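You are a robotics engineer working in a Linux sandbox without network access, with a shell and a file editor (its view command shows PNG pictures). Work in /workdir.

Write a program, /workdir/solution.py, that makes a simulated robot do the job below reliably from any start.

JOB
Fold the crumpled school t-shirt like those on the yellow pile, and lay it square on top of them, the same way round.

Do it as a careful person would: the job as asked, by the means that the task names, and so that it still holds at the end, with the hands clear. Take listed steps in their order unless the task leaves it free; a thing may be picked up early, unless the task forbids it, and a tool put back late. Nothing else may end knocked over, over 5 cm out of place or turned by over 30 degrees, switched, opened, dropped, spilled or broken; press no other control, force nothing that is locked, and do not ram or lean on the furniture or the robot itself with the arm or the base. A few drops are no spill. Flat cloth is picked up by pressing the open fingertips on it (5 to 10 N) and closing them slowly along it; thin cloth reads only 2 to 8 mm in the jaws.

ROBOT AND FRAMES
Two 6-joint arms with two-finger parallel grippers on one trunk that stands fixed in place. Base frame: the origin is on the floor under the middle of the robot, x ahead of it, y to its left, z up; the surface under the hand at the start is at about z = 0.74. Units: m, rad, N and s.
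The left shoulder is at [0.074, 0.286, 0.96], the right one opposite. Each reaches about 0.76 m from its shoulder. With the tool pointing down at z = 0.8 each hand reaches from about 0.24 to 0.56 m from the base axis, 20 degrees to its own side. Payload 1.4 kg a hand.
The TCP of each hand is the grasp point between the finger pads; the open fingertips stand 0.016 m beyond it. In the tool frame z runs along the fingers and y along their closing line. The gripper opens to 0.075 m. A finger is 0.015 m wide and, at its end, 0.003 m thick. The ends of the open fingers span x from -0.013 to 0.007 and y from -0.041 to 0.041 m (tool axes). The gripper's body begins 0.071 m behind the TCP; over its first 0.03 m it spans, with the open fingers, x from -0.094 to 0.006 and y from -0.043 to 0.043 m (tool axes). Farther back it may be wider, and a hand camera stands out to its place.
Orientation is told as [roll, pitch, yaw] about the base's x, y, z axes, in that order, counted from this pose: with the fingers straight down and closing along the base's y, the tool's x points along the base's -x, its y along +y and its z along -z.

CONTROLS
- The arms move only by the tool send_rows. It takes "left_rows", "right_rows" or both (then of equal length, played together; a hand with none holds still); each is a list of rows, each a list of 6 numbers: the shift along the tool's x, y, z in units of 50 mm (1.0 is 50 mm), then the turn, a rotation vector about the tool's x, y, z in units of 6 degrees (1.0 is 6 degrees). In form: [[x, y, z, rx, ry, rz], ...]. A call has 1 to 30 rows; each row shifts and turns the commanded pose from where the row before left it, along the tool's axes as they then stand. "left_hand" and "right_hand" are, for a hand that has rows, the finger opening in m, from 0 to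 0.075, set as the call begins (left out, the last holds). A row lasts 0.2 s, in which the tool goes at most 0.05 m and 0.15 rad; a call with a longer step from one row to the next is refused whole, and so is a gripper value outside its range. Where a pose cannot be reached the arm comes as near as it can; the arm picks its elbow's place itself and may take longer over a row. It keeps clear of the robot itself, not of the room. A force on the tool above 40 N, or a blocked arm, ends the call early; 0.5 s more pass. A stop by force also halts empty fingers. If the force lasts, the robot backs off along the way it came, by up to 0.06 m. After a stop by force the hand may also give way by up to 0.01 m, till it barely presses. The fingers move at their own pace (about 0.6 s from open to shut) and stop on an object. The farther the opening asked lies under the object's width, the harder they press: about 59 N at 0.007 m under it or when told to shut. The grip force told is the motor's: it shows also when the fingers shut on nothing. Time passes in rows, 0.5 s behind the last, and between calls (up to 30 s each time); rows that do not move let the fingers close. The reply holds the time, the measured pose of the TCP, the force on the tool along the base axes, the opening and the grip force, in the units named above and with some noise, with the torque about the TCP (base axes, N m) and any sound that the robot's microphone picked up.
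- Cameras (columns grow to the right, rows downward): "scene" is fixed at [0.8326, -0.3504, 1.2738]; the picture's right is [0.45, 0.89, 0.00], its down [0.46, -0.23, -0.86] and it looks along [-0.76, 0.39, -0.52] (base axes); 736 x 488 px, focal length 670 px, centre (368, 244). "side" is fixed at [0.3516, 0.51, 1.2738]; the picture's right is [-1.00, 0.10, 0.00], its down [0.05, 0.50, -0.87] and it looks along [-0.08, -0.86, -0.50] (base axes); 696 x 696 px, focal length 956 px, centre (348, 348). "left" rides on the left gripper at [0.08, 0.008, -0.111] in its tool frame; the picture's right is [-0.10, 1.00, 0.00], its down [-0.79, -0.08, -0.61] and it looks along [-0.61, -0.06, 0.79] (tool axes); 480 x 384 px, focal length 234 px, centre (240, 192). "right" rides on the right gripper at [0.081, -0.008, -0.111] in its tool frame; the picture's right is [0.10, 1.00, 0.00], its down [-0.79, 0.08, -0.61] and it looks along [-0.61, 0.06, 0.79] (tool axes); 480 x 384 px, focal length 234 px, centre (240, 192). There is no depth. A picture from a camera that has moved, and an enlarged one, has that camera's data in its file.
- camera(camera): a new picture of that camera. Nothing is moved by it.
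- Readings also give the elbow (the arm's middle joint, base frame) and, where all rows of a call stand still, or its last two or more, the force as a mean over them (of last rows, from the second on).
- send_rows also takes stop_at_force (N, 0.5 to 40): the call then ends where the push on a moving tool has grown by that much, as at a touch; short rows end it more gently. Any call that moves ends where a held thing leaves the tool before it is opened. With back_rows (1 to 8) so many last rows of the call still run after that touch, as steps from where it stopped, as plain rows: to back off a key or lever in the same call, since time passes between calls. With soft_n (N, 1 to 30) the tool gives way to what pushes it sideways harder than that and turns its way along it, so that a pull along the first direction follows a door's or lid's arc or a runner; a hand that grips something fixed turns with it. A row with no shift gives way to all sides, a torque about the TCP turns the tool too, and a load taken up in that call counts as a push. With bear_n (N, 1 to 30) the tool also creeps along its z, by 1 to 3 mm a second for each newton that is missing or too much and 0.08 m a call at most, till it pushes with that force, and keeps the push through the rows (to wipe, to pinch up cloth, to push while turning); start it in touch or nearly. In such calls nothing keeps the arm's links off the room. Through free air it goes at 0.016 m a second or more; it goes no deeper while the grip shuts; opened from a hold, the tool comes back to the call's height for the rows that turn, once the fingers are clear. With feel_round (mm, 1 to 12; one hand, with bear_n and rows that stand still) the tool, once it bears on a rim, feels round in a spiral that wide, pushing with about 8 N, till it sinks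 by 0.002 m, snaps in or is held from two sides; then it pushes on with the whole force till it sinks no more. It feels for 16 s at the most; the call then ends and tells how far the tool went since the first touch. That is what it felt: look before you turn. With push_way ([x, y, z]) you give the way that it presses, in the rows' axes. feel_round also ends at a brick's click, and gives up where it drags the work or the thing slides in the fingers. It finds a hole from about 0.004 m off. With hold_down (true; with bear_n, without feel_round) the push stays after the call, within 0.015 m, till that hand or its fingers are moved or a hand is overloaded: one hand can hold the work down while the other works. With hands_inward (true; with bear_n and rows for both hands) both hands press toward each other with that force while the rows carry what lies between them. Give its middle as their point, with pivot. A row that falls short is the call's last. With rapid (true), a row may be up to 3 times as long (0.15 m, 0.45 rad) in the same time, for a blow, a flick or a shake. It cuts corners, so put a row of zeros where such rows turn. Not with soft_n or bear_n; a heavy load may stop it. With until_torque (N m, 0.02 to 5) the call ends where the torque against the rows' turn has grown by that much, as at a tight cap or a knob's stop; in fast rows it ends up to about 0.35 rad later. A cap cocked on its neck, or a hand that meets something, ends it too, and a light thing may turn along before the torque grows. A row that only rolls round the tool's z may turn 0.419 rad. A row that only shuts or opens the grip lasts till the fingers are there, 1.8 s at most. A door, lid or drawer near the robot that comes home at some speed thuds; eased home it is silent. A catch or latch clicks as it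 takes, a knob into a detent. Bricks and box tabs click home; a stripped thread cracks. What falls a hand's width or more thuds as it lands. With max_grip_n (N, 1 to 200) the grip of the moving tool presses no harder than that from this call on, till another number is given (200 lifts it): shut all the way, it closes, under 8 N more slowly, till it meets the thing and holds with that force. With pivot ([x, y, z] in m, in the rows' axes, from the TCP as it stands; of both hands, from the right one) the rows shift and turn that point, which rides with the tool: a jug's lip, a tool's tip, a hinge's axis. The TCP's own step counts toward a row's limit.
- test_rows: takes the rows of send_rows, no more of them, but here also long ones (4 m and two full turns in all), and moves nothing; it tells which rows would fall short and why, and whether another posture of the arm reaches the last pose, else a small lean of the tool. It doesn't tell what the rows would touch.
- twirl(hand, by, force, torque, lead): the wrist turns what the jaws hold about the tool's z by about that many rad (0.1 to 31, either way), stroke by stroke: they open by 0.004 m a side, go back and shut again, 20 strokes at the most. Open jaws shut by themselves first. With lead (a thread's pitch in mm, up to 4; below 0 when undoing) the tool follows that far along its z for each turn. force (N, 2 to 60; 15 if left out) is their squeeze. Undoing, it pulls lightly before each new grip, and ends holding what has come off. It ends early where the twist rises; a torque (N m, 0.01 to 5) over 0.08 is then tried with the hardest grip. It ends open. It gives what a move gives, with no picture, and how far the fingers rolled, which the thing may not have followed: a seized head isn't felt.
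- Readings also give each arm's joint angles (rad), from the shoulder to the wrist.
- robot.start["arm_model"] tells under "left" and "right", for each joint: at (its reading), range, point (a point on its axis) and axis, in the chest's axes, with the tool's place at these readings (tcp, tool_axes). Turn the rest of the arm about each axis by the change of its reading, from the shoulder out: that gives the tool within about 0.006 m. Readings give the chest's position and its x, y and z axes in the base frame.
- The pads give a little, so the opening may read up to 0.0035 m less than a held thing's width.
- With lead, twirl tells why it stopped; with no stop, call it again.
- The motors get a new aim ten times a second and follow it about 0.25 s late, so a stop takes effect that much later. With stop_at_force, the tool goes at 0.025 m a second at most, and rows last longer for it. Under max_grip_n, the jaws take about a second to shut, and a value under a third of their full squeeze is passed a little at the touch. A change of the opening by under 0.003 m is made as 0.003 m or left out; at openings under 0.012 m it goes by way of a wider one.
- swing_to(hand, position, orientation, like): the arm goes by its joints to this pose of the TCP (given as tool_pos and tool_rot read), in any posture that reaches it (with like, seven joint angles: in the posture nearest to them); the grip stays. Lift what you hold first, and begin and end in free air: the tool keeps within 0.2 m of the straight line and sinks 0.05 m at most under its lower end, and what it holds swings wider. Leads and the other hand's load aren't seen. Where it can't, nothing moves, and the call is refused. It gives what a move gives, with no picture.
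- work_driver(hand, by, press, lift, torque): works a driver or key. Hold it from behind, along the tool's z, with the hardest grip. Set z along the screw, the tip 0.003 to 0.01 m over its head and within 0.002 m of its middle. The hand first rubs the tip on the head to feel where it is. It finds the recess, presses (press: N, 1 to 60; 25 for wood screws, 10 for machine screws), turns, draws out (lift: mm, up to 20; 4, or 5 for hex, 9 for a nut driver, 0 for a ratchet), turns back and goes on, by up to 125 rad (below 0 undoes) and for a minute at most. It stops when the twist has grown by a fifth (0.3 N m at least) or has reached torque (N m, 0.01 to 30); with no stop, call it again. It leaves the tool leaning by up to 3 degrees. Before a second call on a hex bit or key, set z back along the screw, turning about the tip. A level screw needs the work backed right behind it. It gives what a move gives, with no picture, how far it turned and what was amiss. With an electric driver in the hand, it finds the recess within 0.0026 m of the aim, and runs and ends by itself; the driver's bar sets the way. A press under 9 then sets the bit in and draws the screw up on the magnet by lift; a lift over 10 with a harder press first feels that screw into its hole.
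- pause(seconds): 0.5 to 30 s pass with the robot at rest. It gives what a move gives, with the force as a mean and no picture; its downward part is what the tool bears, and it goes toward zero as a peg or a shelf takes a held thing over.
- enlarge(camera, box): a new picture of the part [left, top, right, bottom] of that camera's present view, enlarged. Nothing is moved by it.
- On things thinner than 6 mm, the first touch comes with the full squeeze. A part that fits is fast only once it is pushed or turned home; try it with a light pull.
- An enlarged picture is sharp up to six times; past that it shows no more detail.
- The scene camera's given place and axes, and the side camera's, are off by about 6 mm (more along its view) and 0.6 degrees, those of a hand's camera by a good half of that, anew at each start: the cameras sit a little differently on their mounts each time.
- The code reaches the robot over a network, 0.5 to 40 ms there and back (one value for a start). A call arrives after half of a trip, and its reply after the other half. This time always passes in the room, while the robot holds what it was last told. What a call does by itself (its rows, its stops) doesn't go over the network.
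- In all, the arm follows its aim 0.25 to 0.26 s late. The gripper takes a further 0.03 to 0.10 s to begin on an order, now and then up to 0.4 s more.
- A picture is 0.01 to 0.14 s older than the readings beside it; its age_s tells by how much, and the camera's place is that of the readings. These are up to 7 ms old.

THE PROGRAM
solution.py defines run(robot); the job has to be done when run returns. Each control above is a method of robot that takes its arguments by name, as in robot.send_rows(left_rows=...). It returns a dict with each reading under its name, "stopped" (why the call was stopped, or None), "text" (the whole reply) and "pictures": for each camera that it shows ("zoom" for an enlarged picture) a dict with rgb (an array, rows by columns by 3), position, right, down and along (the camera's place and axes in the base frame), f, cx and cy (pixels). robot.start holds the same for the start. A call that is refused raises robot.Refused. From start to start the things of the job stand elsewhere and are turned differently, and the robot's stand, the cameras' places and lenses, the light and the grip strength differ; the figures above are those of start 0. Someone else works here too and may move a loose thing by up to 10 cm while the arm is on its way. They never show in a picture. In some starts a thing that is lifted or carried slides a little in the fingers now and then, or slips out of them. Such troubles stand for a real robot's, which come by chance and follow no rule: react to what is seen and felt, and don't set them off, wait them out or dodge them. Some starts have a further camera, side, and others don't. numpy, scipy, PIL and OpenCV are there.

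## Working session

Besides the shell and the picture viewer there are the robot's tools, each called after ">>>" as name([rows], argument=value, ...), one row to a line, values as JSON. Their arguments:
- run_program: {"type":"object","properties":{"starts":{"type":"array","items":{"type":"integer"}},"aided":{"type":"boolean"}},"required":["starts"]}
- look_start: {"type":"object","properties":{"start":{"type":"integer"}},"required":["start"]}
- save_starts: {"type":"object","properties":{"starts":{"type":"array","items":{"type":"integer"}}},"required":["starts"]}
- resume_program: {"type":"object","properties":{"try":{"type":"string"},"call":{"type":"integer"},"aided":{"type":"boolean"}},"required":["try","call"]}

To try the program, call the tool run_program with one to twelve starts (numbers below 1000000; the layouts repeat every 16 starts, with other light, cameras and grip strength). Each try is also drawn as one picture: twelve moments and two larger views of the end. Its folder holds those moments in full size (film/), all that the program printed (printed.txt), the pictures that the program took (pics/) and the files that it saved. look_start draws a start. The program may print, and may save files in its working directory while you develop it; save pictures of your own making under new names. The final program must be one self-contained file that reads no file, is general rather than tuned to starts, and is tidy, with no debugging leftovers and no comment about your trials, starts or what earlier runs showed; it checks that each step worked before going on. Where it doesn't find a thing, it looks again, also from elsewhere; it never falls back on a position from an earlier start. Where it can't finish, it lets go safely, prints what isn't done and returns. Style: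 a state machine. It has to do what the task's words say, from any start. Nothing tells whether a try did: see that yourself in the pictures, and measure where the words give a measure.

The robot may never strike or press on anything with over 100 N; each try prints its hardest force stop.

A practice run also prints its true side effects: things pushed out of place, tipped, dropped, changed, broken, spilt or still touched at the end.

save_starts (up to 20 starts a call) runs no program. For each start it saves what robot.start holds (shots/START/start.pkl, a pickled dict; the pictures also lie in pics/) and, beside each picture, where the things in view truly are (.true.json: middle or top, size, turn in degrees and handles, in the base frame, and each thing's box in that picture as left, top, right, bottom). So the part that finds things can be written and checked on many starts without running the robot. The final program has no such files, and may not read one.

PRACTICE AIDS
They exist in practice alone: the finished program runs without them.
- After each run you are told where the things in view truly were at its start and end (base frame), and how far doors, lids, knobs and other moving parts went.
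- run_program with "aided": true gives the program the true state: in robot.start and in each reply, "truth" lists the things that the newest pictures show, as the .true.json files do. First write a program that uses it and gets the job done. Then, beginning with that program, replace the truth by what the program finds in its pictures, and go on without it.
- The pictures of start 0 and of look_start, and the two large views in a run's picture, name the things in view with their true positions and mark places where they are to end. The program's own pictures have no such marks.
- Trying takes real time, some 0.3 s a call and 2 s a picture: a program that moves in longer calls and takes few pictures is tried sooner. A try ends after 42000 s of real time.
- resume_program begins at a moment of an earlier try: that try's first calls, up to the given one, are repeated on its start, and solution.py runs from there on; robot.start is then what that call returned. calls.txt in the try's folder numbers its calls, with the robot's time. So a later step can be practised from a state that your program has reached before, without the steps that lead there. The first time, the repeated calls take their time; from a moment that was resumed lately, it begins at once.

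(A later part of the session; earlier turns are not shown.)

```bash
cd /workdir && cat dev/src/25_scene.py dev/src/40_shirt.py
```

```text
# ---------------------------------------------------------------- the table and the pile


def find_table(views, agreed):
    """Cells of the table's top, and those among them on which nothing but cloth lies."""
    votes = weight = 0
    for view in views:
        quality = view.quality(ROOM)
        votes = votes + quality * view.flat(view.cloth | view.pale & (view.light > 0.6), ROOM)
        weight = weight + quality
    labels, count = ndimage.label(grown(grown(votes > 0.55 * weight + 0.01, -4), 4))
    hits = np.bincount(ROOM.sample(labels, agreed, 0).astype(int), minlength=count + 2)
    bare = labels == 1 + np.argmax(hits[1:])
    table = ROOM.fill(cv2.convexHull(ROOM.outline(bare).astype(np.float32))[:, 0])
    return table, bare


def find_room(table, bare, cloth):
    """The free part of the table, bare or under the shirt, within reach and clear of other things; and those things."""
    free = bare | grown(cloth, 17) & table
    things = grown(grown(table & ~free & (shelf_distance(ROOM.xy) > 0.06), -10), 10)
    near = np.min([np.linalg.norm(ROOM.xy - shoulder_axis(hand)[:2], axis=-1) for hand in SIDE], 0) < 0.77
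    return grown(grown(free, 5), -5) & near & ~grown(things, 22), things


def depth_in(mask, grid):
    """How far each cell lies inside a mask; below zero outside it."""
    return grid.cell * (ndimage.distance_transform_edt(mask) - ndimage.distance_transform_edt(~mask))


class Frame:
    """A place and a direction on the table; its coordinates run along that way and to the left of it."""

    def __init__(self, origin, way):
        self.origin, self.way = np.array(origin, float), unit(way)

    @property
    def axes(self):
        return np.array([self.way, across(self.way)])

    def place(self, local):
        return self.origin + np.asarray(local) @ self.axes

    def above(self, local):
        """Points in the air from two coordinates and a height over the table."""
        local = np.asarray(local, float)
        return at(self.place(local[..., :2]), TABLE + local[..., 2])

    def routes(self, plan):
        return {hand: self.above(points) for hand, points in plan.items()}

    def local(self, xy):
        return (np.asarray(xy)[..., :2] - self.origin) @ self.axes.T

    def moved(self, shift, angle=0.0):
        """A copy that is shifted along its own axes and turned."""
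        other = copy.copy(self)
        other.origin, other.way = self.place(shift), heading(bearing(self.way) + angle)
        return other

    def angle_to(self, other):
        return wrap(bearing(other.way) - bearing(self.way))


def box(along, sideways):
    """The corners of a rectangle between two limits each way."""
    return np.array([(along[i], sideways[j]) for i, j in ((0, 0), (0, 1), (1, 1), (1, 0))], float)


def beaded(corners, step=0.01):
    """Evenly spaced points along a chain of corners."""
    corners = np.asarray(corners, float)
    lengths = np.r_[0, np.cumsum(np.linalg.norm(np.diff(corners, axis=0), axis=1))]
    return np.stack([np.interp(np.arange(0, lengths[-1], step), lengths, column) for column in corners.T], -1)


def spread_over(grid, mask, count=90):
    """About so many table points, evenly spread over a mask."""
    step = max(1, int(np.sqrt(mask.sum() / count)))
    return at(grid.xy[::step, ::step][mask[::step, ::step]], TABLE)


def points_in(polygon, margin=0.03):
    return spread_over(ROOM, grown(ROOM.fill(polygon), margin / ROOM.cell))


def find_sites(room, footprint, effort, angles):
    """For each angle, the frame in which a footprint lies on the free table at the least effort; (cost, frame), best first.

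    The effort is told by a function; it is given one that turns the hands' local points into places in many frames.
    """
    origins = ROOM.xy[::5, ::5][(room[::5, ::5] > 0) & (ROOM.xy[::5, ::5, 0] < 0.75)]
    footprint, sites = beaded(np.r_[footprint, footprint[:1]], 0.05), []
    footprint = np.r_[footprint, (footprint[::3] + footprint.mean(0)) / 2]
    for angle in angles:
        frame = Frame((0, 0), heading(angle))
        margins = ROOM.sample(room, origins[:, None] + frame.place(footprint), 0)
        costs = (8 * np.maximum(0.008 - margins, 0) + 0.03 * np.maximum(0.04 - margins, 0)).sum(1)
        costs += effort(lambda plan: {hand: at(origins, 0.0)[:, None] + route for hand, route in frame.routes(plan).items()})
        sites.append((costs.min(), Frame(origins[costs.argmin()], frame.way)))
    return sorted(sites, key=cheapest)


def cheapest(option):
    return option[0]


def uncrossed(plan):
    """The angles of a frame in which the left hand ends its route to the left of the right one."""
    return np.radians(np.arange(10, 171, 10)) - bearing(plan['left'][-1] - plan['right'][-1])


def abreast(profile, span):
    """Routes for both hands side by side, from a list of (way travelled, height); the left hand is at half the span."""
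    return {hand: np.insert(np.array(profile, float), 1, side * span / 2, 1) for hand, side in SIDE.items()}


def find_badge(views, near, within=0.08):
    """Where the lines of sight to the badge meet near a point, or None if no view shows it whole."""
    grid, weight = around(near, within + 0.03), 0.04
    normal, pull, count = weight * np.outer(UP, UP), weight * near[2] * UP, 0
    for view in views:
        labels = ndimage.label(grown(grown(view.flat(view.badge, grid, near[2]) > 0.5, -3), 3))[0]
        spots = [labels == label for label in np.unique(labels)[1:]]
        spots = [(np.linalg.norm(grid.xy[spot].mean(0) - near[:2]), spot) for spot in spots if spot.sum() * grid.cell ** 2 > 0.0005]
        miss, spot = min(spots, key=cheapest, default=(np.inf, None))
        if miss < within and view.quality(grid, near[2])[grown(spot, 2)].min() > 0.15:
            way = unit(at(grid.xy[spot].mean(0), near[2]) - view.lens.position)
            sideways = np.eye(3) - np.outer(way, way)
            normal, pull, count = normal + sideways, pull + sideways @ view.lens.position, count + 1
    return np.linalg.solve(normal, pull) if count else None


class Packet(Frame):
    """Folded cloth seen from above: the rectangle round its middle, with the way along its length to the collar."""

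    def __init__(self, grid, mask, badge, top):
        cells, outline = grid.xy[mask], grid.outline(mask)
        chords = (np.roll(outline, 30, 0) - outline) @ (1, 1j)
        ways = heading(np.angle((chords ** 4 / (np.abs(chords) ** 3 + 1e-12)).sum()) / 4 + np.array([0, np.pi / 2]))
        low, high = np.percentile(cells @ ways.T, [2, 98], axis=0)
        super().__init__((low + high) / 2 @ ways, ways[np.argmax(high - low)])
        self.width, self.length = np.sort(high - low) / 0.96
        self.top = top
        self.fullness = len(cells) * grid.cell ** 2 / (self.length * self.width)
        self.overhang = (np.abs(self.local(outline)) - (self.length / 2, self.width / 2)).max()
        self.badge = None
        if badge is not None:
            self.way *= 1 if (self.local(badge)[0] < 0) == (self.length < 0.32) else -1
            self.badge = self.local(badge)

    def corners(self, margin=0.0):
        return self.place(box(*np.outer([self.length / 2 + margin, self.width / 2 + margin], [-1, 1])))

    def block(self, bottom=TABLE, margin=0.0):
        return np.r_[at(self.corners(margin), bottom), at(self.corners(margin), self.top + margin)]


def find_stack(views, near):
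    """The stack with a badge on top near a point, measured without its sides; None if there is no such thing."""
    badge = find_badge(views, near, 0.14)
    if badge is None:
        return None
    grid = around(badge, 0.26)
    chart = Map(views, grid, badge[2] - 0.004)
    chart.cloth &= Map(views, grid, TABLE + 0.008).cloth
    for blob in chart.blobs():
        if grid.sample(blob, badge[None])[0] > 0.5:
            return Packet(grid, blob, badge, badge[2])
    return None


def cloth_patches(views, table):
    chart = Map(views, ROOM, TABLE + 0.02)
    chart.cloth &= table
    return chart.blobs(0.015)


def find_pile(views, table):
    """The fullest rectangle with a badge on top among the patches of cloth."""
    stacks = [find_stack(views, at(ROOM.xy[blob].mean(0), TABLE + 0.04)) for blob in cloth_patches(views, table)]
    return max((stack for stack in stacks if stack and stack.fullness > 0.9), key=lambda stack: stack.fullness, default=None)


def locate_on_pile(views, pile, packet, badge):
    """The pile and the packet on it, moved so that they cover the cloth in the views with the badge at its place."""
    packet = copy.copy(packet)
    packet.origin, packet.way, packet.top = badge[:2], pile.way, pile.top + 0.01
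    zones = [view.clear & view.cover([pile.block(TABLE, 0.12)]) for view in views]
    area = sum((view.clear & view.cover([pile.block()])).sum() for view in views)

    def both(change):
        return pile.moved(change[:2], 7 * change[2]), packet.moved(change[3:5], 7 * change[5]).moved(-packet.badge)

    def misfit(change):
        below, above = both(change)
        wrong = sum(((view.cover([below.block(), above.block(pile.top)]) != view.cloth) & zone).sum()
                    for view, zone in zip(views, zones))
        return wrong / area + 1.2 * np.abs(change[:3]).sum() + change[3:] ** 2 @ (500, 500, 5)

    change = np.zeros(6)
    for step in np.repeat([0.02, 0.01, 0.005, 0.0025], 4):
        change = min(change + step * np.r_[np.zeros((1, 6)), np.eye(6), -np.eye(6)], key=misfit)
    return both(change)


def beyond(shift, angle):
    """A shift and a turn, each made longer by the slack that soft cloth takes up before it follows."""
    return shift + unit(shift) * min(np.linalg.norm(shift), 0.008), angle + np.clip(angle, -0.08, 0.08)


def way_round(pile, packet, berth):
    """Frames that take the packet round the pile to a berth in its frame, and turn it the same way."""
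    shares, start, askew = np.linspace(0, 1, 13), pile.local(packet.origin), pile.angle_to(packet)
    shift, angle = beyond(berth - start, -askew)
    line, angles = start + shares[:, None] * shift, askew + angle * np.minimum(1.4 * shares, 1)
    keep_out = np.where(berth, np.abs(berth), (pile.length + 0.07, pile.width + 0.07))
    keep_out = keep_out + np.minimum(0.07 * np.abs(angles), 0.035)[:, None] * (berth != 0)
    line[1:] /= np.minimum((np.abs(line) / keep_out).max(1), 1)[1:, None]
    return [pile.moved(*step) for step in zip(line, angles)]

# ---------------------------------------------------------------- the shirt


class Cloth:
    """The shirt as it lies: its cells, its outline, and how pointed each place of the outline is."""

    def __init__(self, chart, mask):
        self.chart, self.grid, self.mask = chart, chart.grid, mask
        self.outline = self.grid.outline(mask)
        self.centre = self.grid.xy[mask].mean(0)
        self.area = mask.sum() * self.grid.cell ** 2
        kernel = disc(0.035 / self.grid.cell).astype(np.float32)
        layers = cv2.filter2D(at(self.grid.xy, 1.0) * mask[..., None], -1, kernel / kernel.sum())
        sums = layers[tuple(np.round(self.grid.index(self.outline)).astype(int).T)]
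        self.bluntness = sums[:, 2]
        self.inward = unit(sums[:, :2] / sums[:, 2:] - self.outline)
        smooth = ndimage.gaussian_filter1d(self.bluntness, 2, mode='wrap')
        self.corners = np.flatnonzero((smooth < 0.4) & (smooth == ndimage.minimum_filter1d(smooth, 31, mode='wrap')))

    def badge(self, height):
        """Where the badge shows on the cloth, which is about so thick; None if it does not."""
        spots = grown(grown(self.chart.badge & self.mask, -4), 4)
        if not spots.any():
            return None
        rough = at(np.median(self.grid.xy[spots], 0), TABLE + height)
        exact = find_badge(self.chart.views, rough)
        return rough if exact is None else exact

    def grip_at(self, index, depth=0.018):
        """The spot just inside a place of the outline, and the way inwards from there."""
        return self.outline[index] + depth * self.inward[index], self.inward[index]

    def tip_towards(self, way, near=None, within=0.09):
        """The place of the outline that lies farthest along a way, among those near a point."""
        score = self.outline @ unit(way) - 0.03 * self.bluntness
        if near is not None:
            score -= 3 * np.maximum(np.linalg.norm(self.outline - near, axis=1) - within, 0)
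        return np.argmax(score)

    def edge(self, first, last):
        """The shorter stretch of the outline from one of its places to another."""
        steps = int(wrap(last - first, len(self.outline)))
        return self.outline.take(first + np.sign(steps) * np.arange(abs(steps) + 1), 0, mode='wrap')

    def notch(self, first, last):
        """The depth of the hollow in the outline within a sleeve's length of one place, on the way to another."""
        edge = self.edge(first, last).astype(np.float32)
        hull = cv2.convexHull(np.r_[edge, [self.centre]].astype(np.float32))
        return max(cv2.pointPolygonTest(hull, point.tolist(), True) for point in edge[np.linalg.norm(edge - edge[0], axis=1) < 0.15])

    def held_corners(self, ends):
        """The places of the outline at which the shirt was let go, near two points."""
        back = unit(ends.mean(0) - self.centre)
        return [self.tip_towards(unit(end - other) + 0.5 * back, end, 0.05) for end, other in (ends, ends[::-1])]

    def find_hem(self, held):
        """The frame of the hem, if it shows as a straight edge between two corners, one of them neither held nor a cuff."""
        def free(corner):
            plain = all(self.notch(corner, corner + step) < 0.04 for step in (-110, 110))
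            return plain and all(np.linalg.norm(self.outline[corner] - self.outline[other]) > 0.07 for other in held)

        options = [(0.03, None)]
        for pair in itertools.combinations(self.corners, 2):
            edge = self.edge(*pair)
            half, frame = np.linalg.norm(edge[-1] - edge[0]) / 2, Frame((edge[0] + edge[-1]) / 2, across(edge[-1] - edge[0]))
            if 0.12 < half < 0.168 and any(self.bluntness[corner] < 0.33 and free(corner) for corner in pair):
                frame.way *= np.sign(frame.local(self.centre)[0])
                along, sideways = frame.local(edge).T
                behind = self.grid.sample(self.mask, frame.place(beaded([(0.07, -half), (0.07, half)]))).mean()
                bend = np.ptp(along[np.abs(sideways) < half - 0.025])
                options.append((bend + 0.4 * abs(half - HEM[1]) + 0.03 * (1 - behind), frame))
        return min(options, key=cheapest)[1]

    def likely_sleeves(self, held):
        """A corner that hung low and the held one that is its mate: a sleeve has its armpit on the side away from the other."""
        line, options = Frame(self.outline[held[0]], across(np.subtract(*self.outline[held]))), []
        for corner, (end, other) in itertools.product(self.corners, (held, held[::-1])):
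            apart, beside = np.linalg.norm(self.outline[[end, other]] - self.outline[corner], axis=1)
            if min(apart, beside) > 0.1:
                score = min(self.notch(corner, other), 0.04) - self.notch(corner, end) - 0.2 * self.bluntness[corner]
                options.append((-score - 0.2 * apart - 0.1 * abs(line.local(self.outline[corner])[0]), (corner, end)))
        return min(options, key=cheapest, default=(0, None))[1]


# The flat shirt: how far each corner lies from the hem and from the middle line.
HEM, ARMPIT, CUFF, SLEEVE, SHOULDER, COLLAR, NECK = HALF_SHIRT = np.array(
    [(0, 0.155), (0.255, 0.157), (0.248, 0.203), (0.332, 0.246), (0.382, 0.14), (0.425, 0.05), (0.413, 0)])
SHIRT = np.r_[HALF_SHIRT, HALF_SHIRT[-2::-1] * [1, -1]]
# Its outline with the sleeves curled in a little: flat, with the collar flopped over, and with its right side beneath.
FLAT, BODY, HALF_FOLDED = (np.clip(beaded(np.r_[SHIRT, SHIRT[:1]]), (0, right), (top, 0.23))
                           for top, right in ((1, -0.23), (0.35, -0.23), (1, -0.09)))
# The points of that outline that keep their places: the hem, the sides, the shoulders and the collar.
RIM = FLAT[(FLAT[:, 0] < 0.21) | (FLAT[:, 0] > 0.38)]
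LOWER = RIM[:, 0] < 0.3


def match(cloth, pattern):
    """How much a pattern and the cloth can have in common, up to one, and the frame in which they do."""
    grid, patch = around(cloth.centre, 0.5, 0.008), around((0, 0), 0.32, 0.008)
    mask, options = cloth.grid.sample(cloth.mask, grid.xy), []
    for angle in np.radians(np.arange(0, 360, 5)):
        frame = Frame(-0.2 * heading(angle), heading(angle))
        inside = blur(patch.fill(frame.place(pattern)), 1) > 0.68
        common = cv2.matchTemplate(mask, inside.astype(np.float32), cv2.TM_CCORR)
        corner = grid.place(np.unravel_index(common.argmax(), common.shape))
        options.append((common.max() / (inside.sum() + mask.sum() - common.max()), Frame(corner - patch.low + frame.origin, frame.way)))
    return max(options, key=cheapest)


def settle(frame, cloth, points):
    """The frame adjusted so that points of the pattern lie on the cloth's outline, and how far each stays outside."""
    depth = -depth_in(cloth.mask, cloth.grid)

    def moved(change):
        return Frame(frame.origin + change[:2], heading(bearing(frame.way) + change[2] / 0.2))

    def misses(change):
        return cloth.grid.sample(depth, moved(change[:3] * 0.01).place(points))

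    found = np.zeros(3)
    for scale in (0.03, 0.015):
        found = optimize.least_squares(misses, found, lambda x: optimize.approx_fprime(x, misses, 0.2),
                                       loss='cauchy', f_scale=scale).x
    return moved(found * 0.01), misses(found)
```

```bash
cd /workdir && sed -n 1,290p dev/src/50_job.py
```

```text
# ---------------------------------------------------------------- the job

# Postures for the first look round: radius, outward swing, height, lean and spin of the tool.
SURVEY = [(0.20, -35, 1.02, 0, 0), (0.30, -35, 0.98, 0, 60), (0.25, -25, 1.08, 20, 0), (0.42, -10, 0.95, 0, -80),
          (0.42, 20, 0.90, 25, 0), (0.33, 40, 0.98, 0, 0), (0.22, 35, 1.02, 0, 0)]
# How far from the hem the hands hold the crease of a side.
CREASE = np.array([0.025, 0.375])
# Ways of the fingertips as (distance, height). Any two corners: from the middle of the place where the shirt is to lie.
CORNER_LAY = np.array([(-0.2, 0.48), (-0.2, 0.39), (-0.14, 0.31), (0.16, 0.08), (0.2, 0.04), (0.2, 0.03)])
# The hem: towards the collar, from where the hem is to lie.
HEM_LAY = np.array([(0.41, 0.49), (0.40, 0.42), (0.37, 0.36), (0.07, 0.08), (0.01, 0.04)])
# The creases of the sides: outwards, from where the first is to lie and from where the second is pinched.
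FIRST_TUCK = np.array([(-0.37, 0.38), (-0.345, 0.32), (-0.14, 0.13), (-0.075, 0.05), (-0.035, 0.027), (0.0, 0.018)])
SECOND_TUCK = np.array([(-0.02, 0.03), (-0.075, 0.11), (-0.15, 0.168), (-0.118, 0.155), (-0.09, 0.095), (-0.075, 0.045),
                        (-0.045, 0.026), (-0.015, 0.018)])
# The middle crease: towards the collar, from where it is pinched.
ROLL = np.array([(0.015, 0.035), (0.07, 0.1), (0.13, 0.124), (0.05, 0.124), (-0.05, 0.115), (-0.125, 0.09), (-0.165, 0.05),
                 (-0.19, 0.022)])
ROLL_TILT, DRAG_HEIGHT = 0.4, 0.065
TIME_LIMIT, STEP_LIMIT = 1100, 90


def crease_routes(profile, side, offset, upper):
    """Routes for both ends of a side's crease in the shirt's frame, with the upper hand at the shoulder."""
    profile = (np.array(profile, float) + (offset, 0)) * (side, 1)
    return {hand: np.insert(profile, 0, along, 1) for hand, along in zip((OTHER[upper], upper), CREASE)}


def part(routes, first, last=None):
    return {hand: route[first:last] for hand, route in routes.items()}


def nearer_hand(xy):
    return min(SIDE, key=lambda hand: np.linalg.norm(xy[:2] - shoulder_axis(hand)[:2]))


class Job:
    """The state machine: each state is a method that returns the next one, or None at the end."""

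    def __init__(self, robot):
        self.hands = Hands(robot)
        self.table = self.free = self.things = self.room = self.pile = None
        self.views = self.cloth = self.frame = self.packet = self.ends = self.corners = None
        self.lead, self.side, self.lay_sign, self.span, self.by_hem = 'left', 1, 1, 0.0, False
        self.folds, self.tries, self.stacking = 0, collections.Counter(), False
        self.undone = 'the shirt is not folded'

    def attempt(self, name, most):
        """Count a try of a step; whether it may still be made before the shirt is shaken out anew."""
        self.tries[name] += 1
        return self.tries[name] <= most

    def pinch(self, grasps, **options):
        self.hands.pinch(grasps, self.cloth.centre, **options)

    # ---- looking

    def survey(self):
        """Look all round, fit the arms' errors, and find the table, the pile and the shirt."""
        hands, views = self.hands, []
        for radius, swing, height, lean, spin in SURVEY:
            goals = {}
            for hand, side in SIDE.items():
                out = heading(np.radians(swing * side))
                R = posed(np.radians((swing + spin) * side), out * np.radians(lean))
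                goals[hand] = inverse(hand, at(shoulder_axis(hand)[:2] + radius * out, height), R)[0]
            hands.travel(goals, hold=2)
            views += map(hands.view, SIDE)
        for hand, arm in hands.arms.items():
            own = [view for view in views if view.lens.hand == hand]
            arm.white = table_white(own)
            for view in own:
                view.classify(arm.white)
        hands.bundle = Bundle(hands.arms, views)
        self.table, bare = find_table(views, hands.bundle.agreed)
        self.free, self.things = find_room(self.table, bare, Map(views, ROOM).cloth)
        self.pile = find_pile(views, self.table)
        for blob in cloth_patches(views, self.table):
            if self.pile is None:
                points = spread_over(ROOM, grown(blob, 15))
                self.pile = find_pile(views + hands.look(points, [nearer_hand(points.mean(0))], least=3), self.table)
        if self.pile is None:
            raise Setback('no pile is in sight')
        self.see_pile()
        self.cloth = self.shirt_in(views, ROOM)
        self.keep('survey', self.cloth.chart, lines=[(self.pile.corners(), (255, 0, 0)), (ROOM.outline(self.room > 0), (0, 0, 255))])  # DEV
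        self.see_shirt(points_in(self.cloth.outline))
        return self.take_stock

    def view_pile(self):
        points = at(points_in(self.pile.corners(), 0.06), self.pile.top)
        return self.hands.look(points, [nearer_hand(self.pile.origin)], least=3)

    def note_pile(self, views):
        """Take over the pile's place from these views; whether they show it well, and about where it was."""
        old = self.pile
        new = find_stack(views, at(old.place(old.badge), old.top))
        self.trace('pile', *((new.origin, new.way, new.top, new.length, new.width, new.badge, new.fullness) if new else ()))  # DEV
        whole = new is not None and new.fullness > 0.93 and old.width - 0.02 < new.width < new.length < COLLAR[0] / 1.6
        if whole:
            self.pile = new
        self.room = depth_in(self.free & ~ROOM.fill(self.pile.corners(0.035)), ROOM)
        relief = np.where(ROOM.fill(self.pile.corners(0.02)), self.pile.top, TABLE)
        relief[grown(self.things, 10) & ~ROOM.fill(self.pile.corners(0.2))] = TABLE + 0.11
        for arm in self.hands.arms.values():
            arm.relief = relief
        return whole and np.abs(new.corners() - old.corners()).max() < 0.04

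    def see_pile(self):
        """Measure the pile from near by, and once more if it is not where it was."""
        if not self.note_pile(self.view_pile()):
            self.note_pile(self.view_pile())

    def shirt_in(self, views, grid):
        """The largest patch of cloth on the table beside the pile."""
        self.views, views = views, list(map(copy.copy, views))
        for view in views:
            view.clear = view.clear & ~view.cover([self.pile.block(TABLE, 0.008)])
        chart = Map(views, grid)
        chart.cloth &= ROOM.sample(self.table, grid.xy) > 0.5
        blobs = chart.blobs()
        if not blobs:
            raise Setback('the shirt is not where it was')
        return Cloth(chart, blobs[0])

    def see_shirt(self, expected, hands=tuple(SIDE), least=1):
        """Look at the points where the shirt should be, and then at whatever of its outline is still unseen."""
        grid = around(expected.mean(0), max(0.42, np.ptp(expected, axis=0).max() / 2 + 0.1))
        views = self.hands.look(expected, hands, least=least)
        self.cloth = self.shirt_in(views, grid)
        for _ in range(2):
            unseen = grown(self.cloth.mask, 4) & ~self.cloth.chart.seen & ~grid.fill(self.pile.corners(0.04))
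            if unseen.sum() < 30 or any(arm.holding for arm in self.hands.arms.values()):
                break
            views += self.hands.look(spread_over(grid, grown(unseen, 12), 40), hands, rounds=1)
            self.cloth = self.shirt_in(views, grid)

    def see_packet(self, frame):
        """Look at the packet from at least two sides, with the hands that are near it."""
        hands = [hand for hand in SIDE if np.linalg.norm(frame.origin - shoulder_axis(hand)[:2]) < 0.75] or list(SIDE)
        self.see_shirt(points_in(frame.place(box((-0.12, 0.12), (-0.1, 0.1)))), hands, 2)

    def take_stock(self):
        """Tell from the shirt's shape how far the work has got, and choose the next step."""
        cloth, pile = self.cloth, self.pile
        badge = cloth.badge(0.012 if self.folds > 1 else 0.004)
        if self.folds > 1 and badge is not None:
            self.packet = packet = Packet(cloth.grid, cloth.mask, badge, TABLE + 0.02)
            self.trace('packet', packet.origin, packet.way, np.array([packet.length, packet.width, packet.fullness, packet.overhang]), packet.badge, badge[2])  # DEV
            self.keep('packet', cloth.chart, [badge], cloth.mask, [(packet.corners(), (255, 0, 0))])  # DEV
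            neat = packet.fullness > 0.94 and packet.overhang < 0.022 and abs(packet.badge[1]) < 0.017
            if neat and abs(packet.width - pile.width - 0.005) < 0.027:
                if self.folds > 2 and abs(packet.length - pile.length - 0.008) < 0.027:
                    return self.stage
                if abs(packet.length - COLLAR[0]) < 0.035 and self.attempt('roll', 3):
                    return self.roll
        if self.folds and badge is not None:
            fit, self.frame, self.side = max((match(cloth, HALF_FOLDED * (1, side)) + (side,) for side in (1, -1)), key=cheapest)
            self.trace('half', round(fit, 3), self.side, self.frame.origin, self.frame.way, self.frame.local(badge))  # DEV
            if fit > 0.91 and self.attempt('second side', 3):
                return self.second_side
        fit, self.frame = match(cloth, FLAT)
        body_fit, body = match(cloth, BODY)
        self.trace('stock', round(fit, 3), round(body_fit, 3), self.frame.origin, self.frame.way, badge is not None and self.frame.local(badge))  # DEV
        self.keep('stock', cloth.chart, [], cloth.mask, [(self.frame.place(FLAT), (0, 255, 0)), (body.place(BODY), (255, 0, 0))])  # DEV
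        if fit > max(body_fit, 0.8):
            return self.judge_lay(fit, badge is not None)
        if self.folds:
            return self.take_tip
        held = [] if self.ends is None else cloth.held_corners(self.ends)
        body, misses = settle(body, cloth, RIM[LOWER])
        self.frame = body if body_fit > 0.7 and np.percentile(np.abs(misses), 80) < 0.011 else cloth.find_hem(held)
        if self.frame is not None and self.attempt('hem', 5):
            return self.take_hem
        self.corners = held and cloth.likely_sleeves(held)
        return self.take_corners if self.corners and self.attempt('corners', 4) else self.take_tip

    def judge_lay(self, fit, face_up):
        """The next step for a shirt that lies about flat: to fold it, to turn it over, or to lay one of its ends anew."""
        self.frame, misses = settle(self.frame, self.cloth, RIM)
        top, hem = (np.percentile(np.abs(misses[end]), 80) for end in (~LOWER, LOWER))
        self.trace('lay', self.frame.origin, self.frame.way, np.array([top, hem]), (misses[::3] * 1000).round())  # DEV
        allowed = 0.014 + 0.003 * self.tries['hem']
        if face_up and max(top, hem) < allowed and fit > 0.85 and self.attempt('first side', 3):
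            return self.first_side
        if not self.attempt('hem', 5):
            return self.take_tip
        if top < 0.03 and not face_up:
            return self.turn_over
        return self.take_sleeves if hem > top and self.by_hem else self.take_hem

    # ---- opening the shirt out

    def trail_site(self, lead):
        """The effort, frame and route for drawing the shirt out behind one hand."""
        route, ends = [(-0.22, 0, 0.56), (-0.1, 0, 0.47), (0.27, 0, 0.2)], [(-0.2, 0, 0), (-0.05, 0, 0)]
        plan = {lead: route + ends, OTHER[lead]: ends}
        sites = find_sites(self.room, box((-0.2, 0.3), (-0.08, 0.08)),
                           lambda place: sum(strain(*item).sum(1) for item in place(plan).items()),
                           SIDE[lead] * np.radians(np.arange(-30, 151, 15)))
        effort, site = min(((cost + 0.03 * (bearing(site.way) - SIDE[lead]) ** 2, site) for cost, site in sites), key=cheapest)
        return effort, site, site.above(route)

    def take_tip(self):
        """Pinch up the most pointed place of the outline."""
        cloth, options = self.cloth, []
        for hand in SIDE:
            effort = self.trail_site(hand)[0]
            for index in np.argsort(cloth.bluntness)[:150:6]:
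                grasps, cost = self.hands.choose({hand: cloth.grip_at(index, 0.025)})
                options.append((effort + cloth.bluntness[index] + 0.05 * cost, hand, grasps))
        _, self.lead, grasps = min(options, key=cheapest)
        self.pinch(grasps)
        return self.start_afresh

    def start_afresh(self):
        """Forget all progress: the shirt is in one hand, by any place."""
        self.folds, self.lay_sign, self.ends, self.stacking = 0, 1, None, False
        self.undone = 'the shirt is not folded'
        self.tries.clear()
        return self.trail

    def trail(self):
        """Let the shirt hang from one hand and draw it out on the table, so that its lowest corner lies free."""
        hands, lead = self.hands, self.lead
        site, route = self.trail_site(lead)[1:]
        here = hands[lead].tip
        hands.carry({lead: [at(here, max(here[2], TABLE + 0.25)), at((here + route[0]) / 2, TABLE + 0.5), *route]}, firm=0)
        self.see_shirt(points_in(site.place(box((-0.24, 0.08), (-0.08, 0.08)))), [OTHER[lead]])
        corner = self.cloth.grip_at(self.cloth.tip_towards(-site.way))
        self.trace('trail', lead, site.origin, site.way, 'tip', site.local(corner[0]))  # DEV
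        self.keep('trail', self.cloth.chart, [corner[0]], self.cloth.mask)  # DEV
        self.tries['trail'] += 1
        if self.tries['trail'] == 1:
            hands.let_go([lead])
            self.pinch(hands.choose({lead: corner})[0])
            return self.trail
        self.pinch(hands.choose({OTHER[lead]: corner})[0])
        return self.try_span

    def try_span(self):
        """Hold the shirt up taut: if the hands are not far apart they have no opposite corners, and one lets go."""
        if self.hold_taut() > 0.405 or self.tries['trail'] > 2:
            return self.lay_down
        self.hands.let_go([OTHER[self.lead]], OPEN)
        self.hands.stand_aside([OTHER[self.lead]])
        return self.trail

    def spread_site(self, span):
        """The frame and routes for laying the shirt down from two corners so far apart."""
        plan, hem = abreast(CORNER_LAY, self.lay_sign * span), abreast([(-0.14, 0)], self.lay_sign * 0.3)
        footprint = np.array([(0.21, span / 2), (0.24, 0), (0.21, -span / 2), (0, -0.19), (-0.17, -0.16), (-0.17, 0.16), (0, 0.19)])
        site = find_sites(self.room, footprint, lambda place: route_strain(place(plan)) + route_strain(place(hem)),
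                          uncrossed(plan))[0][1]
        return site, site.routes(plan)

    def hold_taut(self):
        """Lift the shirt with both hands and draw them apart; returns the length of cloth between them."""
        hands = self.hands
        apart = np.clip(np.linalg.norm(hands['left'].tip - hands['right'].tip), 0.25, 0.43)
        hands.hang({hand: route[0] for hand, route in
                    self.spread_site(0.48)[0].routes(abreast([(-0.17, 0.48)], self.lay_sign * apart)).items()})
        self.span = hands.stretch(0.52) - 0.012
        self.trace('taut', round(self.span, 3))  # DEV
        return self.span

    def spread(self):
        """Hold the shirt up taut by two corners; if they are no farther apart than those of the hem, lay it as by those."""
        self.side = self.lay_sign
        return self.lay_flat if self.hold_taut() < 2 * HEM[1] + 0.005 else self.lay_down

    def lay_down(self):
        """Draw the shirt down on the table from both hands, with its lowest part trailing."""
        site, routes = self.spread_site(self.span)
        self.trace('spread', round(self.span, 3), site.origin, site.way)  # DEV
        self.hands.carry(routes, firm=0.05)
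        return self.leave(routes, site.place(box((-0.2, 0.24), (-self.span / 2 - 0.03, self.span / 2 + 0.03))), False)

    def leave(self, routes, outline, by_hem):
        """Let go at the ends of the routes, and look at the shirt where it should lie."""
        self.ends, self.lay_sign, self.by_hem = np.array([route[-1, :2] for route in routes.values()]), 1, by_hem
        self.hands.let_go(list(SIDE))
        self.see_shirt(points_in(outline))
        return self.take_stock

    def take_corners(self):
        """Pinch the two corners that are most likely the sleeves."""
        grips = [self.cloth.grip_at(corner) for corner in self.corners]
        self.pinch(min((self.hands.choose(dict(zip(SIDE, grips[::order]))) for order in (1, -1)), key=lambda option: option[1])[0])
```

```bash
cd /workdir && sed -n 290,540p dev/src/50_job.py; cat dev/exp2.py; cat dev/ed.py
```

```text
        self.pinch(min((self.hands.choose(dict(zip(SIDE, grips[::order]))) for order in (1, -1)), key=lambda option: option[1])[0])
        self.ends = None
        return self.spread

    def take_pair(self, corner, outwards):
        """Pinch a corner of the pattern and its mirror image; returns the side of the shirt that the left hand has."""
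        cloth, frame = self.cloth, self.frame
        corners = [cloth.grip_at(cloth.tip_towards(np.multiply(outwards, (1, side)) @ frame.axes, frame.place(corner * (1, side)), 0.06))
                   for side in (1, -1)]
        options = []
        for side in (1, -1):
            grasps, cost = self.hands.choose(dict(zip(SIDE, corners[::side])))
            options.append((cost - 3 * side * frame.way[0], side, grasps))
        cost, side, grasps = min(options, key=cheapest)
        self.span, self.ends, self.folds = np.linalg.norm(corners[0][0] - corners[1][0]), None, 0
        self.trace('pair', round(cost, 2), side, 'span', self.span)  # DEV
        self.pinch(grasps)
        return side

    def take_sleeves(self):
        """Pinch both sleeves, to lay the shirt down with the same face up."""
        self.lay_sign = self.take_pair(SLEEVE, (0.3, 1))
        return self.spread

    def turn_over(self):
        """Pinch both sleeves, to lay the shirt down the other way, with the other face up."""
        self.lay_sign = -self.take_pair(SLEEVE, (0.3, 1))
        return self.spread

    def take_hem(self):
        """Pinch both corners of the hem."""
        self.side = self.take_pair(HEM, (-1, 1))
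        return self.lay_flat

    def lay_flat(self):
        """Hold the shirt up by its hem, and draw it down with the collar trailing, where a crease will be in reach."""
        hands, plan = self.hands, abreast(HEM_LAY, self.side * min(self.span, 0.3))
        creases = [crease_routes([(0, 0)], side, 0.09, upper) for side in (1, -1) for upper in SIDE]

        def effort(place):
            return route_strain(place(plan)) + np.min([crease_strain(place(ends)) for ends in creases], 0)

        cost, self.frame = find_sites(self.room, SHIRT, effort, uncrossed(plan))[0]
        self.trace('lay site', self.frame.origin, self.frame.way, round(cost, 2))  # DEV
        routes = self.frame.routes(plan)
        hands.hang({hand: route[0] for hand, route in routes.items()})
        hands.carry(part(routes, 1), firm=0.5, step=0.04, tilts=np.outer([0, 0, 0.3, 0.5], self.frame.way))
        return self.leave(routes, self.frame.place(SHIRT), True)

    # ---- folding

    def crease_grasps(self, frame, ends, along, **plans):
        """Grasps and their cost for both ends of a crease that runs along a way, with the fingers closing across it."""
        return self.hands.choose({hand: (frame.place(end[0, :2]), along) for hand, end in ends.items()}, 0.25, **plans)

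    def middle_crease(self, frame, along, half):
        """The better grasps for rolling the crease across a strip, their cost, and the side that the left hand has."""
        onwards = [(at(ROLL[index, 0] * frame.way, ROLL[index, 1]), tilt * frame.way) for index, tilt in ((2, 0), (-1, ROLL_TILT))]
        return min((self.crease_grasps(frame, abreast([(along, 0)], 2 * half * side), across(frame.way), onwards=onwards) + (side,)
                    for side in (1, -1)), key=lambda option: option[1])

    def strip_sites(self, side, upper):
        """Costs and frames for laying the first crease, such that the other two will be in reach."""
        half, fold = self.pile.width / 2, COLLAR[0] - self.pile.length
        plan = crease_routes(np.r_[FIRST_TUCK, [(0.04, 0.08)]], side, half, upper)

        def effort(place):
            second = [crease_strain(place(crease_routes([(0, 0)], -side, half, hand))) for hand in SIDE]
            middle = [crease_strain(place(abreast([(fold, 0)], span)), [0.05])
                      + route_strain(place(abreast([(fold + ROLL[-1, 0] - 0.07, 0.1)], span))) for span in (-0.156, 0.156)]
            return route_strain(place(plan)) + np.min(second, 0) + np.min(middle, 0)

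        sites = []
        for cost, site in find_sites(self.room, HALF_FOLDED[::5] * (1, -side), effort, uncrossed(plan))[:7]:
            second = min(self.crease_grasps(site, crease_routes([(0, 0)], -side, half, hand), site.way)[1] for hand in SIDE)
            middle = self.middle_crease(site, fold, half - 0.014)[1]
            sites.append((3 * cost + min(second, 20) + min(middle, 20) + 0.3 * abs(site.angle_to(self.pile)), site))
        return sorted(sites, key=cheapest)

    def first_side(self):
        """Hang the shirt from the crease of one side, and lay it down with that side beneath."""
        hands, frame, half, options = self.hands, self.frame, self.pile.width / 2, []
        for side, upper in itertools.product((1, -1), SIDE):
            ends = crease_routes([(-0.003, 0)], side, half, upper)
            if SIDE[upper] * frame.way[1] > -0.3 and self.crease_grasps(frame, ends, frame.way)[1] < 12:
                for effort, site in self.strip_sites(side, upper)[:2]:
                    routes = site.routes(crease_routes(FIRST_TUCK, side, half, upper))
                    grasps, cost = self.crease_grasps(frame, ends, frame.way, turning=frame.angle_to(site),
                                                      goals={hand: route[-1] for hand, route in routes.items()})
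                    steep = sum(max(np.linalg.norm(yaw_and_lean(R)[1]) - 0.5, 0) for _, R in (grasps or {}).values())
                    options.append((cost + effort + 15 * steep, side, site, routes, grasps))
        self.trace('first', [(round(o[0], 1), o[1], o[2].origin, round(np.degrees(bearing(o[2].way)))) for o in options])  # DEV
        if not options:
            return self.take_hem
        _, side, site, routes, grasps = min(options, key=cheapest)
        self.trace('  grasps', grasps and [(h, g[0], np.r_[yaw_and_lean(g[1])]) for h, g in grasps.items()])  # DEV
        self.pinch(grasps)
        self.folds, self.ends = 1, None
        hands.hang({hand: route[0] for hand, route in routes.items()})
        hands.lay_crease(part(routes, 1), side * across(site.way))
        self.see_shirt(points_in(site.place(HALF_FOLDED * (1, -side))))
        return self.take_stock

    def second_side(self):
        """Pinch the other crease, lift it till its side hangs, and lay it back with that side beneath."""
        hands, side, wanted = self.hands, self.side, self.pile.width - 0.002
        frame, misses = settle(self.frame, self.cloth, (RIM * (1, side))[RIM[:, 1] > -0.06])
        edge = frame.local(self.cloth.outline) * (1, -side)
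        edge = edge[(edge[:, 0] > 0.07) & (edge[:, 0] < 0.37) & (edge[:, 1] > 0)]
        first = np.polyval(np.polyfit(*edge.T, 1), CREASE)
        ends = np.c_[CREASE, side * (np.clip(2 * first[1], wanted, wanted + 0.012) - 0.008 - first)]
        self.trace('second', frame.origin, frame.way, first, ends[:, 1], np.abs(misses).max().round(3))  # DEV
        self.keep('first', self.cloth.chart, frame.place(ends), self.cloth.mask, [(frame.place(SHIRT), (0, 255, 0))])  # DEV
        grasps, cost = min((self.crease_grasps(frame, dict(zip(order, ends[:, None])), frame.way)
                            for order in itertools.permutations(SIDE)), key=lambda option: option[1])
        self.trace('tuck', round(cost, 2), grasps and [(h, g[0], np.r_[yaw_and_lean(g[1])]) for h, g in grasps.items()])  # DEV
        self.pinch(grasps)
        self.folds, out = 2, side * across(frame.way)
        routes = {hand: at(spot + SECOND_TUCK[:, :1] * out, TABLE + SECOND_TUCK[:, 1]) for hand, (spot, _) in grasps.items()}
        hands.carry(part(routes, 0, 3), firm=2, step=0.045)
        hands.lay_crease(part(routes, 3), out)
        self.see_shirt(points_in(frame.place(box((0, COLLAR[0]), (-0.1, 0.1)))))
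        return self.take_stock

    def roll(self):
        """Pinch the middle crease, and draw it low over the hem, so that the lower half rolls beneath the upper."""
        hands, strip = self.hands, self.packet
        length, half = self.pile.length + 0.008, strip.width / 2 - 0.014
        crease = strip.moved((strip.length / 2 - length, 0))
        grasps, cost, side = self.middle_crease(crease, 0, half)
        self.trace('roll', round(cost, 2), grasps and [(h, g[0], np.r_[yaw_and_lean(g[1])]) for h, g in grasps.items()])  # DEV
        self.pinch(grasps, opening=0.045, top=0.04)
        self.folds, routes = 3, crease.routes(abreast(ROLL, side * (2 * half + 0.004)))
        leans = {hand: yaw_and_lean(R)[1] for hand, (_, R) in grasps.items()}
        hands.carry(part(routes, 0, 5), firm=6, leans=leans, step=0.045)
        hands.lay_crease(part(routes, 5), -strip.way, ROLL_TILT, leans)
        self.see_pile()
        self.see_packet(crease.moved((ROLL[-1, 0] + length / 2, 0)))
        return self.take_stock

    # ---- stacking

    def berth(self):
        """Where the packet is to wait, in the pile's frame: beyond its collar, or beside it if that is out of reach."""
        pile, packet = self.pile, self.packet
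        base = pile.local(shoulder_axis(nearer_hand(pile.origin)))
        ahead = np.array([(pile.length + packet.length) / 2 + 0.028, 0])
        if np.linalg.norm(ahead - base) < 0.76:
            return ahead
        return np.array([0, np.sign(base[1]) * ((pile.width + packet.width) / 2 + 0.04)])

    def stage(self):
        """Slide the packet round the pile until it lies in line with it."""
        packet, pile = self.packet, self.pile
        self.undone = 'the folded shirt is not on the pile'
        badge = at(pile.place(pile.badge), pile.top)
        seen = find_badge(self.views, badge, 0.12)
        if seen is not None and np.linalg.norm((seen - badge)[:2]) > 0.025:
            self.see_pile()
            pile = self.pile
        berth = self.berth()
        along, sideways = Frame(berth, berth).local(pile.local(packet.origin))
        allowed = 0.012 + 0.005 * self.tries['stage']
        if abs(sideways) < allowed and abs(pile.angle_to(packet)) < 6 * allowed and -0.025 < along < 0.05:
            return self.stack if self.attempt('stack', 3) else None
        if not self.attempt('stage', 7):
            return None
        self.see_packet(self.hands.shove(way_round(pile, packet, berth), TABLE, 7))
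        return self.take_stock

    def stack(self):
        """Take the packet by the middle of the edge that faces the pile, and draw it up onto the pile."""
        hands, packet, pile = self.hands, self.packet, self.pile
        hand, step = nearer_hand(pile.origin), pile.top - TABLE
        back = np.sign(self.berth())
        edge = -back * (packet.length, packet.width) / 2
        spot, goal = packet.place(edge + 0.004 * back), pile.place(edge + 0.012 * back)
        line, far = Frame(spot, goal - spot), np.linalg.norm(goal - spot)
        route = line.above([(-0.012, 0, 0.04), (-0.008, 0, step + 0.05), (0.06, 0, step + DRAG_HEIGHT),
                            (far - 0.07, 0, step + DRAG_HEIGHT), (far - 0.03, 0, step + 0.038), (far, 0, step + 0.018)])
        grasps, cost = hands.choose({hand: (spot, across(packet.origin - spot))}, 0.5, {hand: route[-1]})
        self.trace('stack', hand, round(cost, 2), grasps and np.r_[yaw_and_lean(grasps[hand][1])], spot, goal)  # DEV
        self.pinch(grasps, opening=0.06 if back[1] else 0.04, top=0.04)
        self.stacking = True
        hands.carry({hand: route[:3]}, packet.angle_to(pile), firm=4, step=0.035)
        hands.carry({hand: route[3:]}, tilts=np.outer([-0.2, -0.5, -0.6], line.way), firm=4, step=0.03)
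        hands.stay([hand], grip={hand: 0.03}, touching=True)
        hands.rise([hand], pile.top + 0.11, firm=2)
        return self.square_up

    def square_up(self):
        """See how the packet lies on the pile, and slide it square if it does not."""
        views = self.view_pile()
        badge = find_badge(views, at(self.pile.place(self.packet.badge), self.pile.top + 0.015), 0.1)
        if badge is None:
            self.stacking = False
            raise Setback('the badge does not show on the pile')
        pile, packet = locate_on_pile(views, self.pile, self.packet, badge)
        shift, askew = packet.local(pile.origin), packet.angle_to(pile)
        error = np.linalg.norm(shift) + 0.11 * abs(askew)
        self.trace('on pile', badge, 'pile', pile.origin, round(self.pile.angle_to(pile), 3), 'shift', shift, round(askew, 3), round(error, 3))  # DEV
        self.keep('stacked', Map(views, around(pile.origin, 0.24), pile.top + 0.008), lines=[(pile.corners(), (255, 0, 0)), (packet.corners(), (0, 0, 255))])  # DEV
        if error > 0.012 + 0.002 * self.tries['square'] and self.attempt('square', 4):
            shift, askew = beyond(shift, askew)
            self.hands.shove([packet.moved(share * shift, share * askew) for share in np.linspace(0, 1, 4)], pile.top + 0.006, 3.5)
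            return self.square_up
        self.undone = 'the shirt does not lie square on the pile' if error > 0.025 else None
        return None

    # ---- when something goes wrong

    def recover(self):
        """After a setback: go on with the shirt as it hangs from one hand, or let it go and look for it anew."""
        hands = self.hands
        hanging = [hand for hand, arm in hands.arms.items() if arm.holding and arm.tip[2] > TABLE + 0.22]
        if hanging:
            self.lead = hanging[0]
            hands.let_go([OTHER[self.lead]], OPEN)
            return self.start_afresh
        hands.let_go(list(SIDE), OPEN)
        if self.room is None:
            return self.survey if self.attempt('survey', 2) else None
        if self.stacking:
            return self.square_up
        self.see_pile()
        self.see_shirt(spread_over(ROOM, self.table & (np.linalg.norm(ROOM.xy, axis=-1) < 0.85)))
        self.see_shirt(points_in(self.cloth.outline))
        return self.take_stock

    def finish(self):
        """Leave the hands open and clear of everything."""
        self.hands.let_go([hand for hand, arm in self.hands.arms.items() if arm.width < 0.02], OPEN)
        self.hands.stand_aside(list(SIDE))


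def run(robot):
    job = Job(robot)
    state = job.survey
    for _ in range(STEP_LIMIT):
        if state is None or job.hands.time > TIME_LIMIT:
            break
        try:
            state = state()
        except (Setback, ValueError, IndexError, TypeError) as setback:
            print('setback:', setback)
            state = job.recover
    try:
        job.finish()
    except Setback as setback:
        print('the hands are not parked:', setback)
    print('not done: ' + job.undone if job.undone else 'the shirt lies folded on the pile')
def run(robot): devhooks.drive(globals(),robot,setbacks=4,minutes=165)
def sub(name,*pairs):
    p=[f for f in __import__('glob').glob('/workdir/dev/src/*.py') if name in f.split('/')[-1]][0] if '/' not in name else name
    s=open(p).read()
    for a,b in zip(pairs[::2],pairs[1::2]):
        if isinstance(a,tuple):
            i=s.index(a[0]); j=s.index(a[1],i) if a[1] else len(s); s=s[:i]+b+s[j:]
        else:
            assert s.count(a)==1,(s.count(a),a); s=s.replace(a,b)
    open(p,'w').write(s)
```

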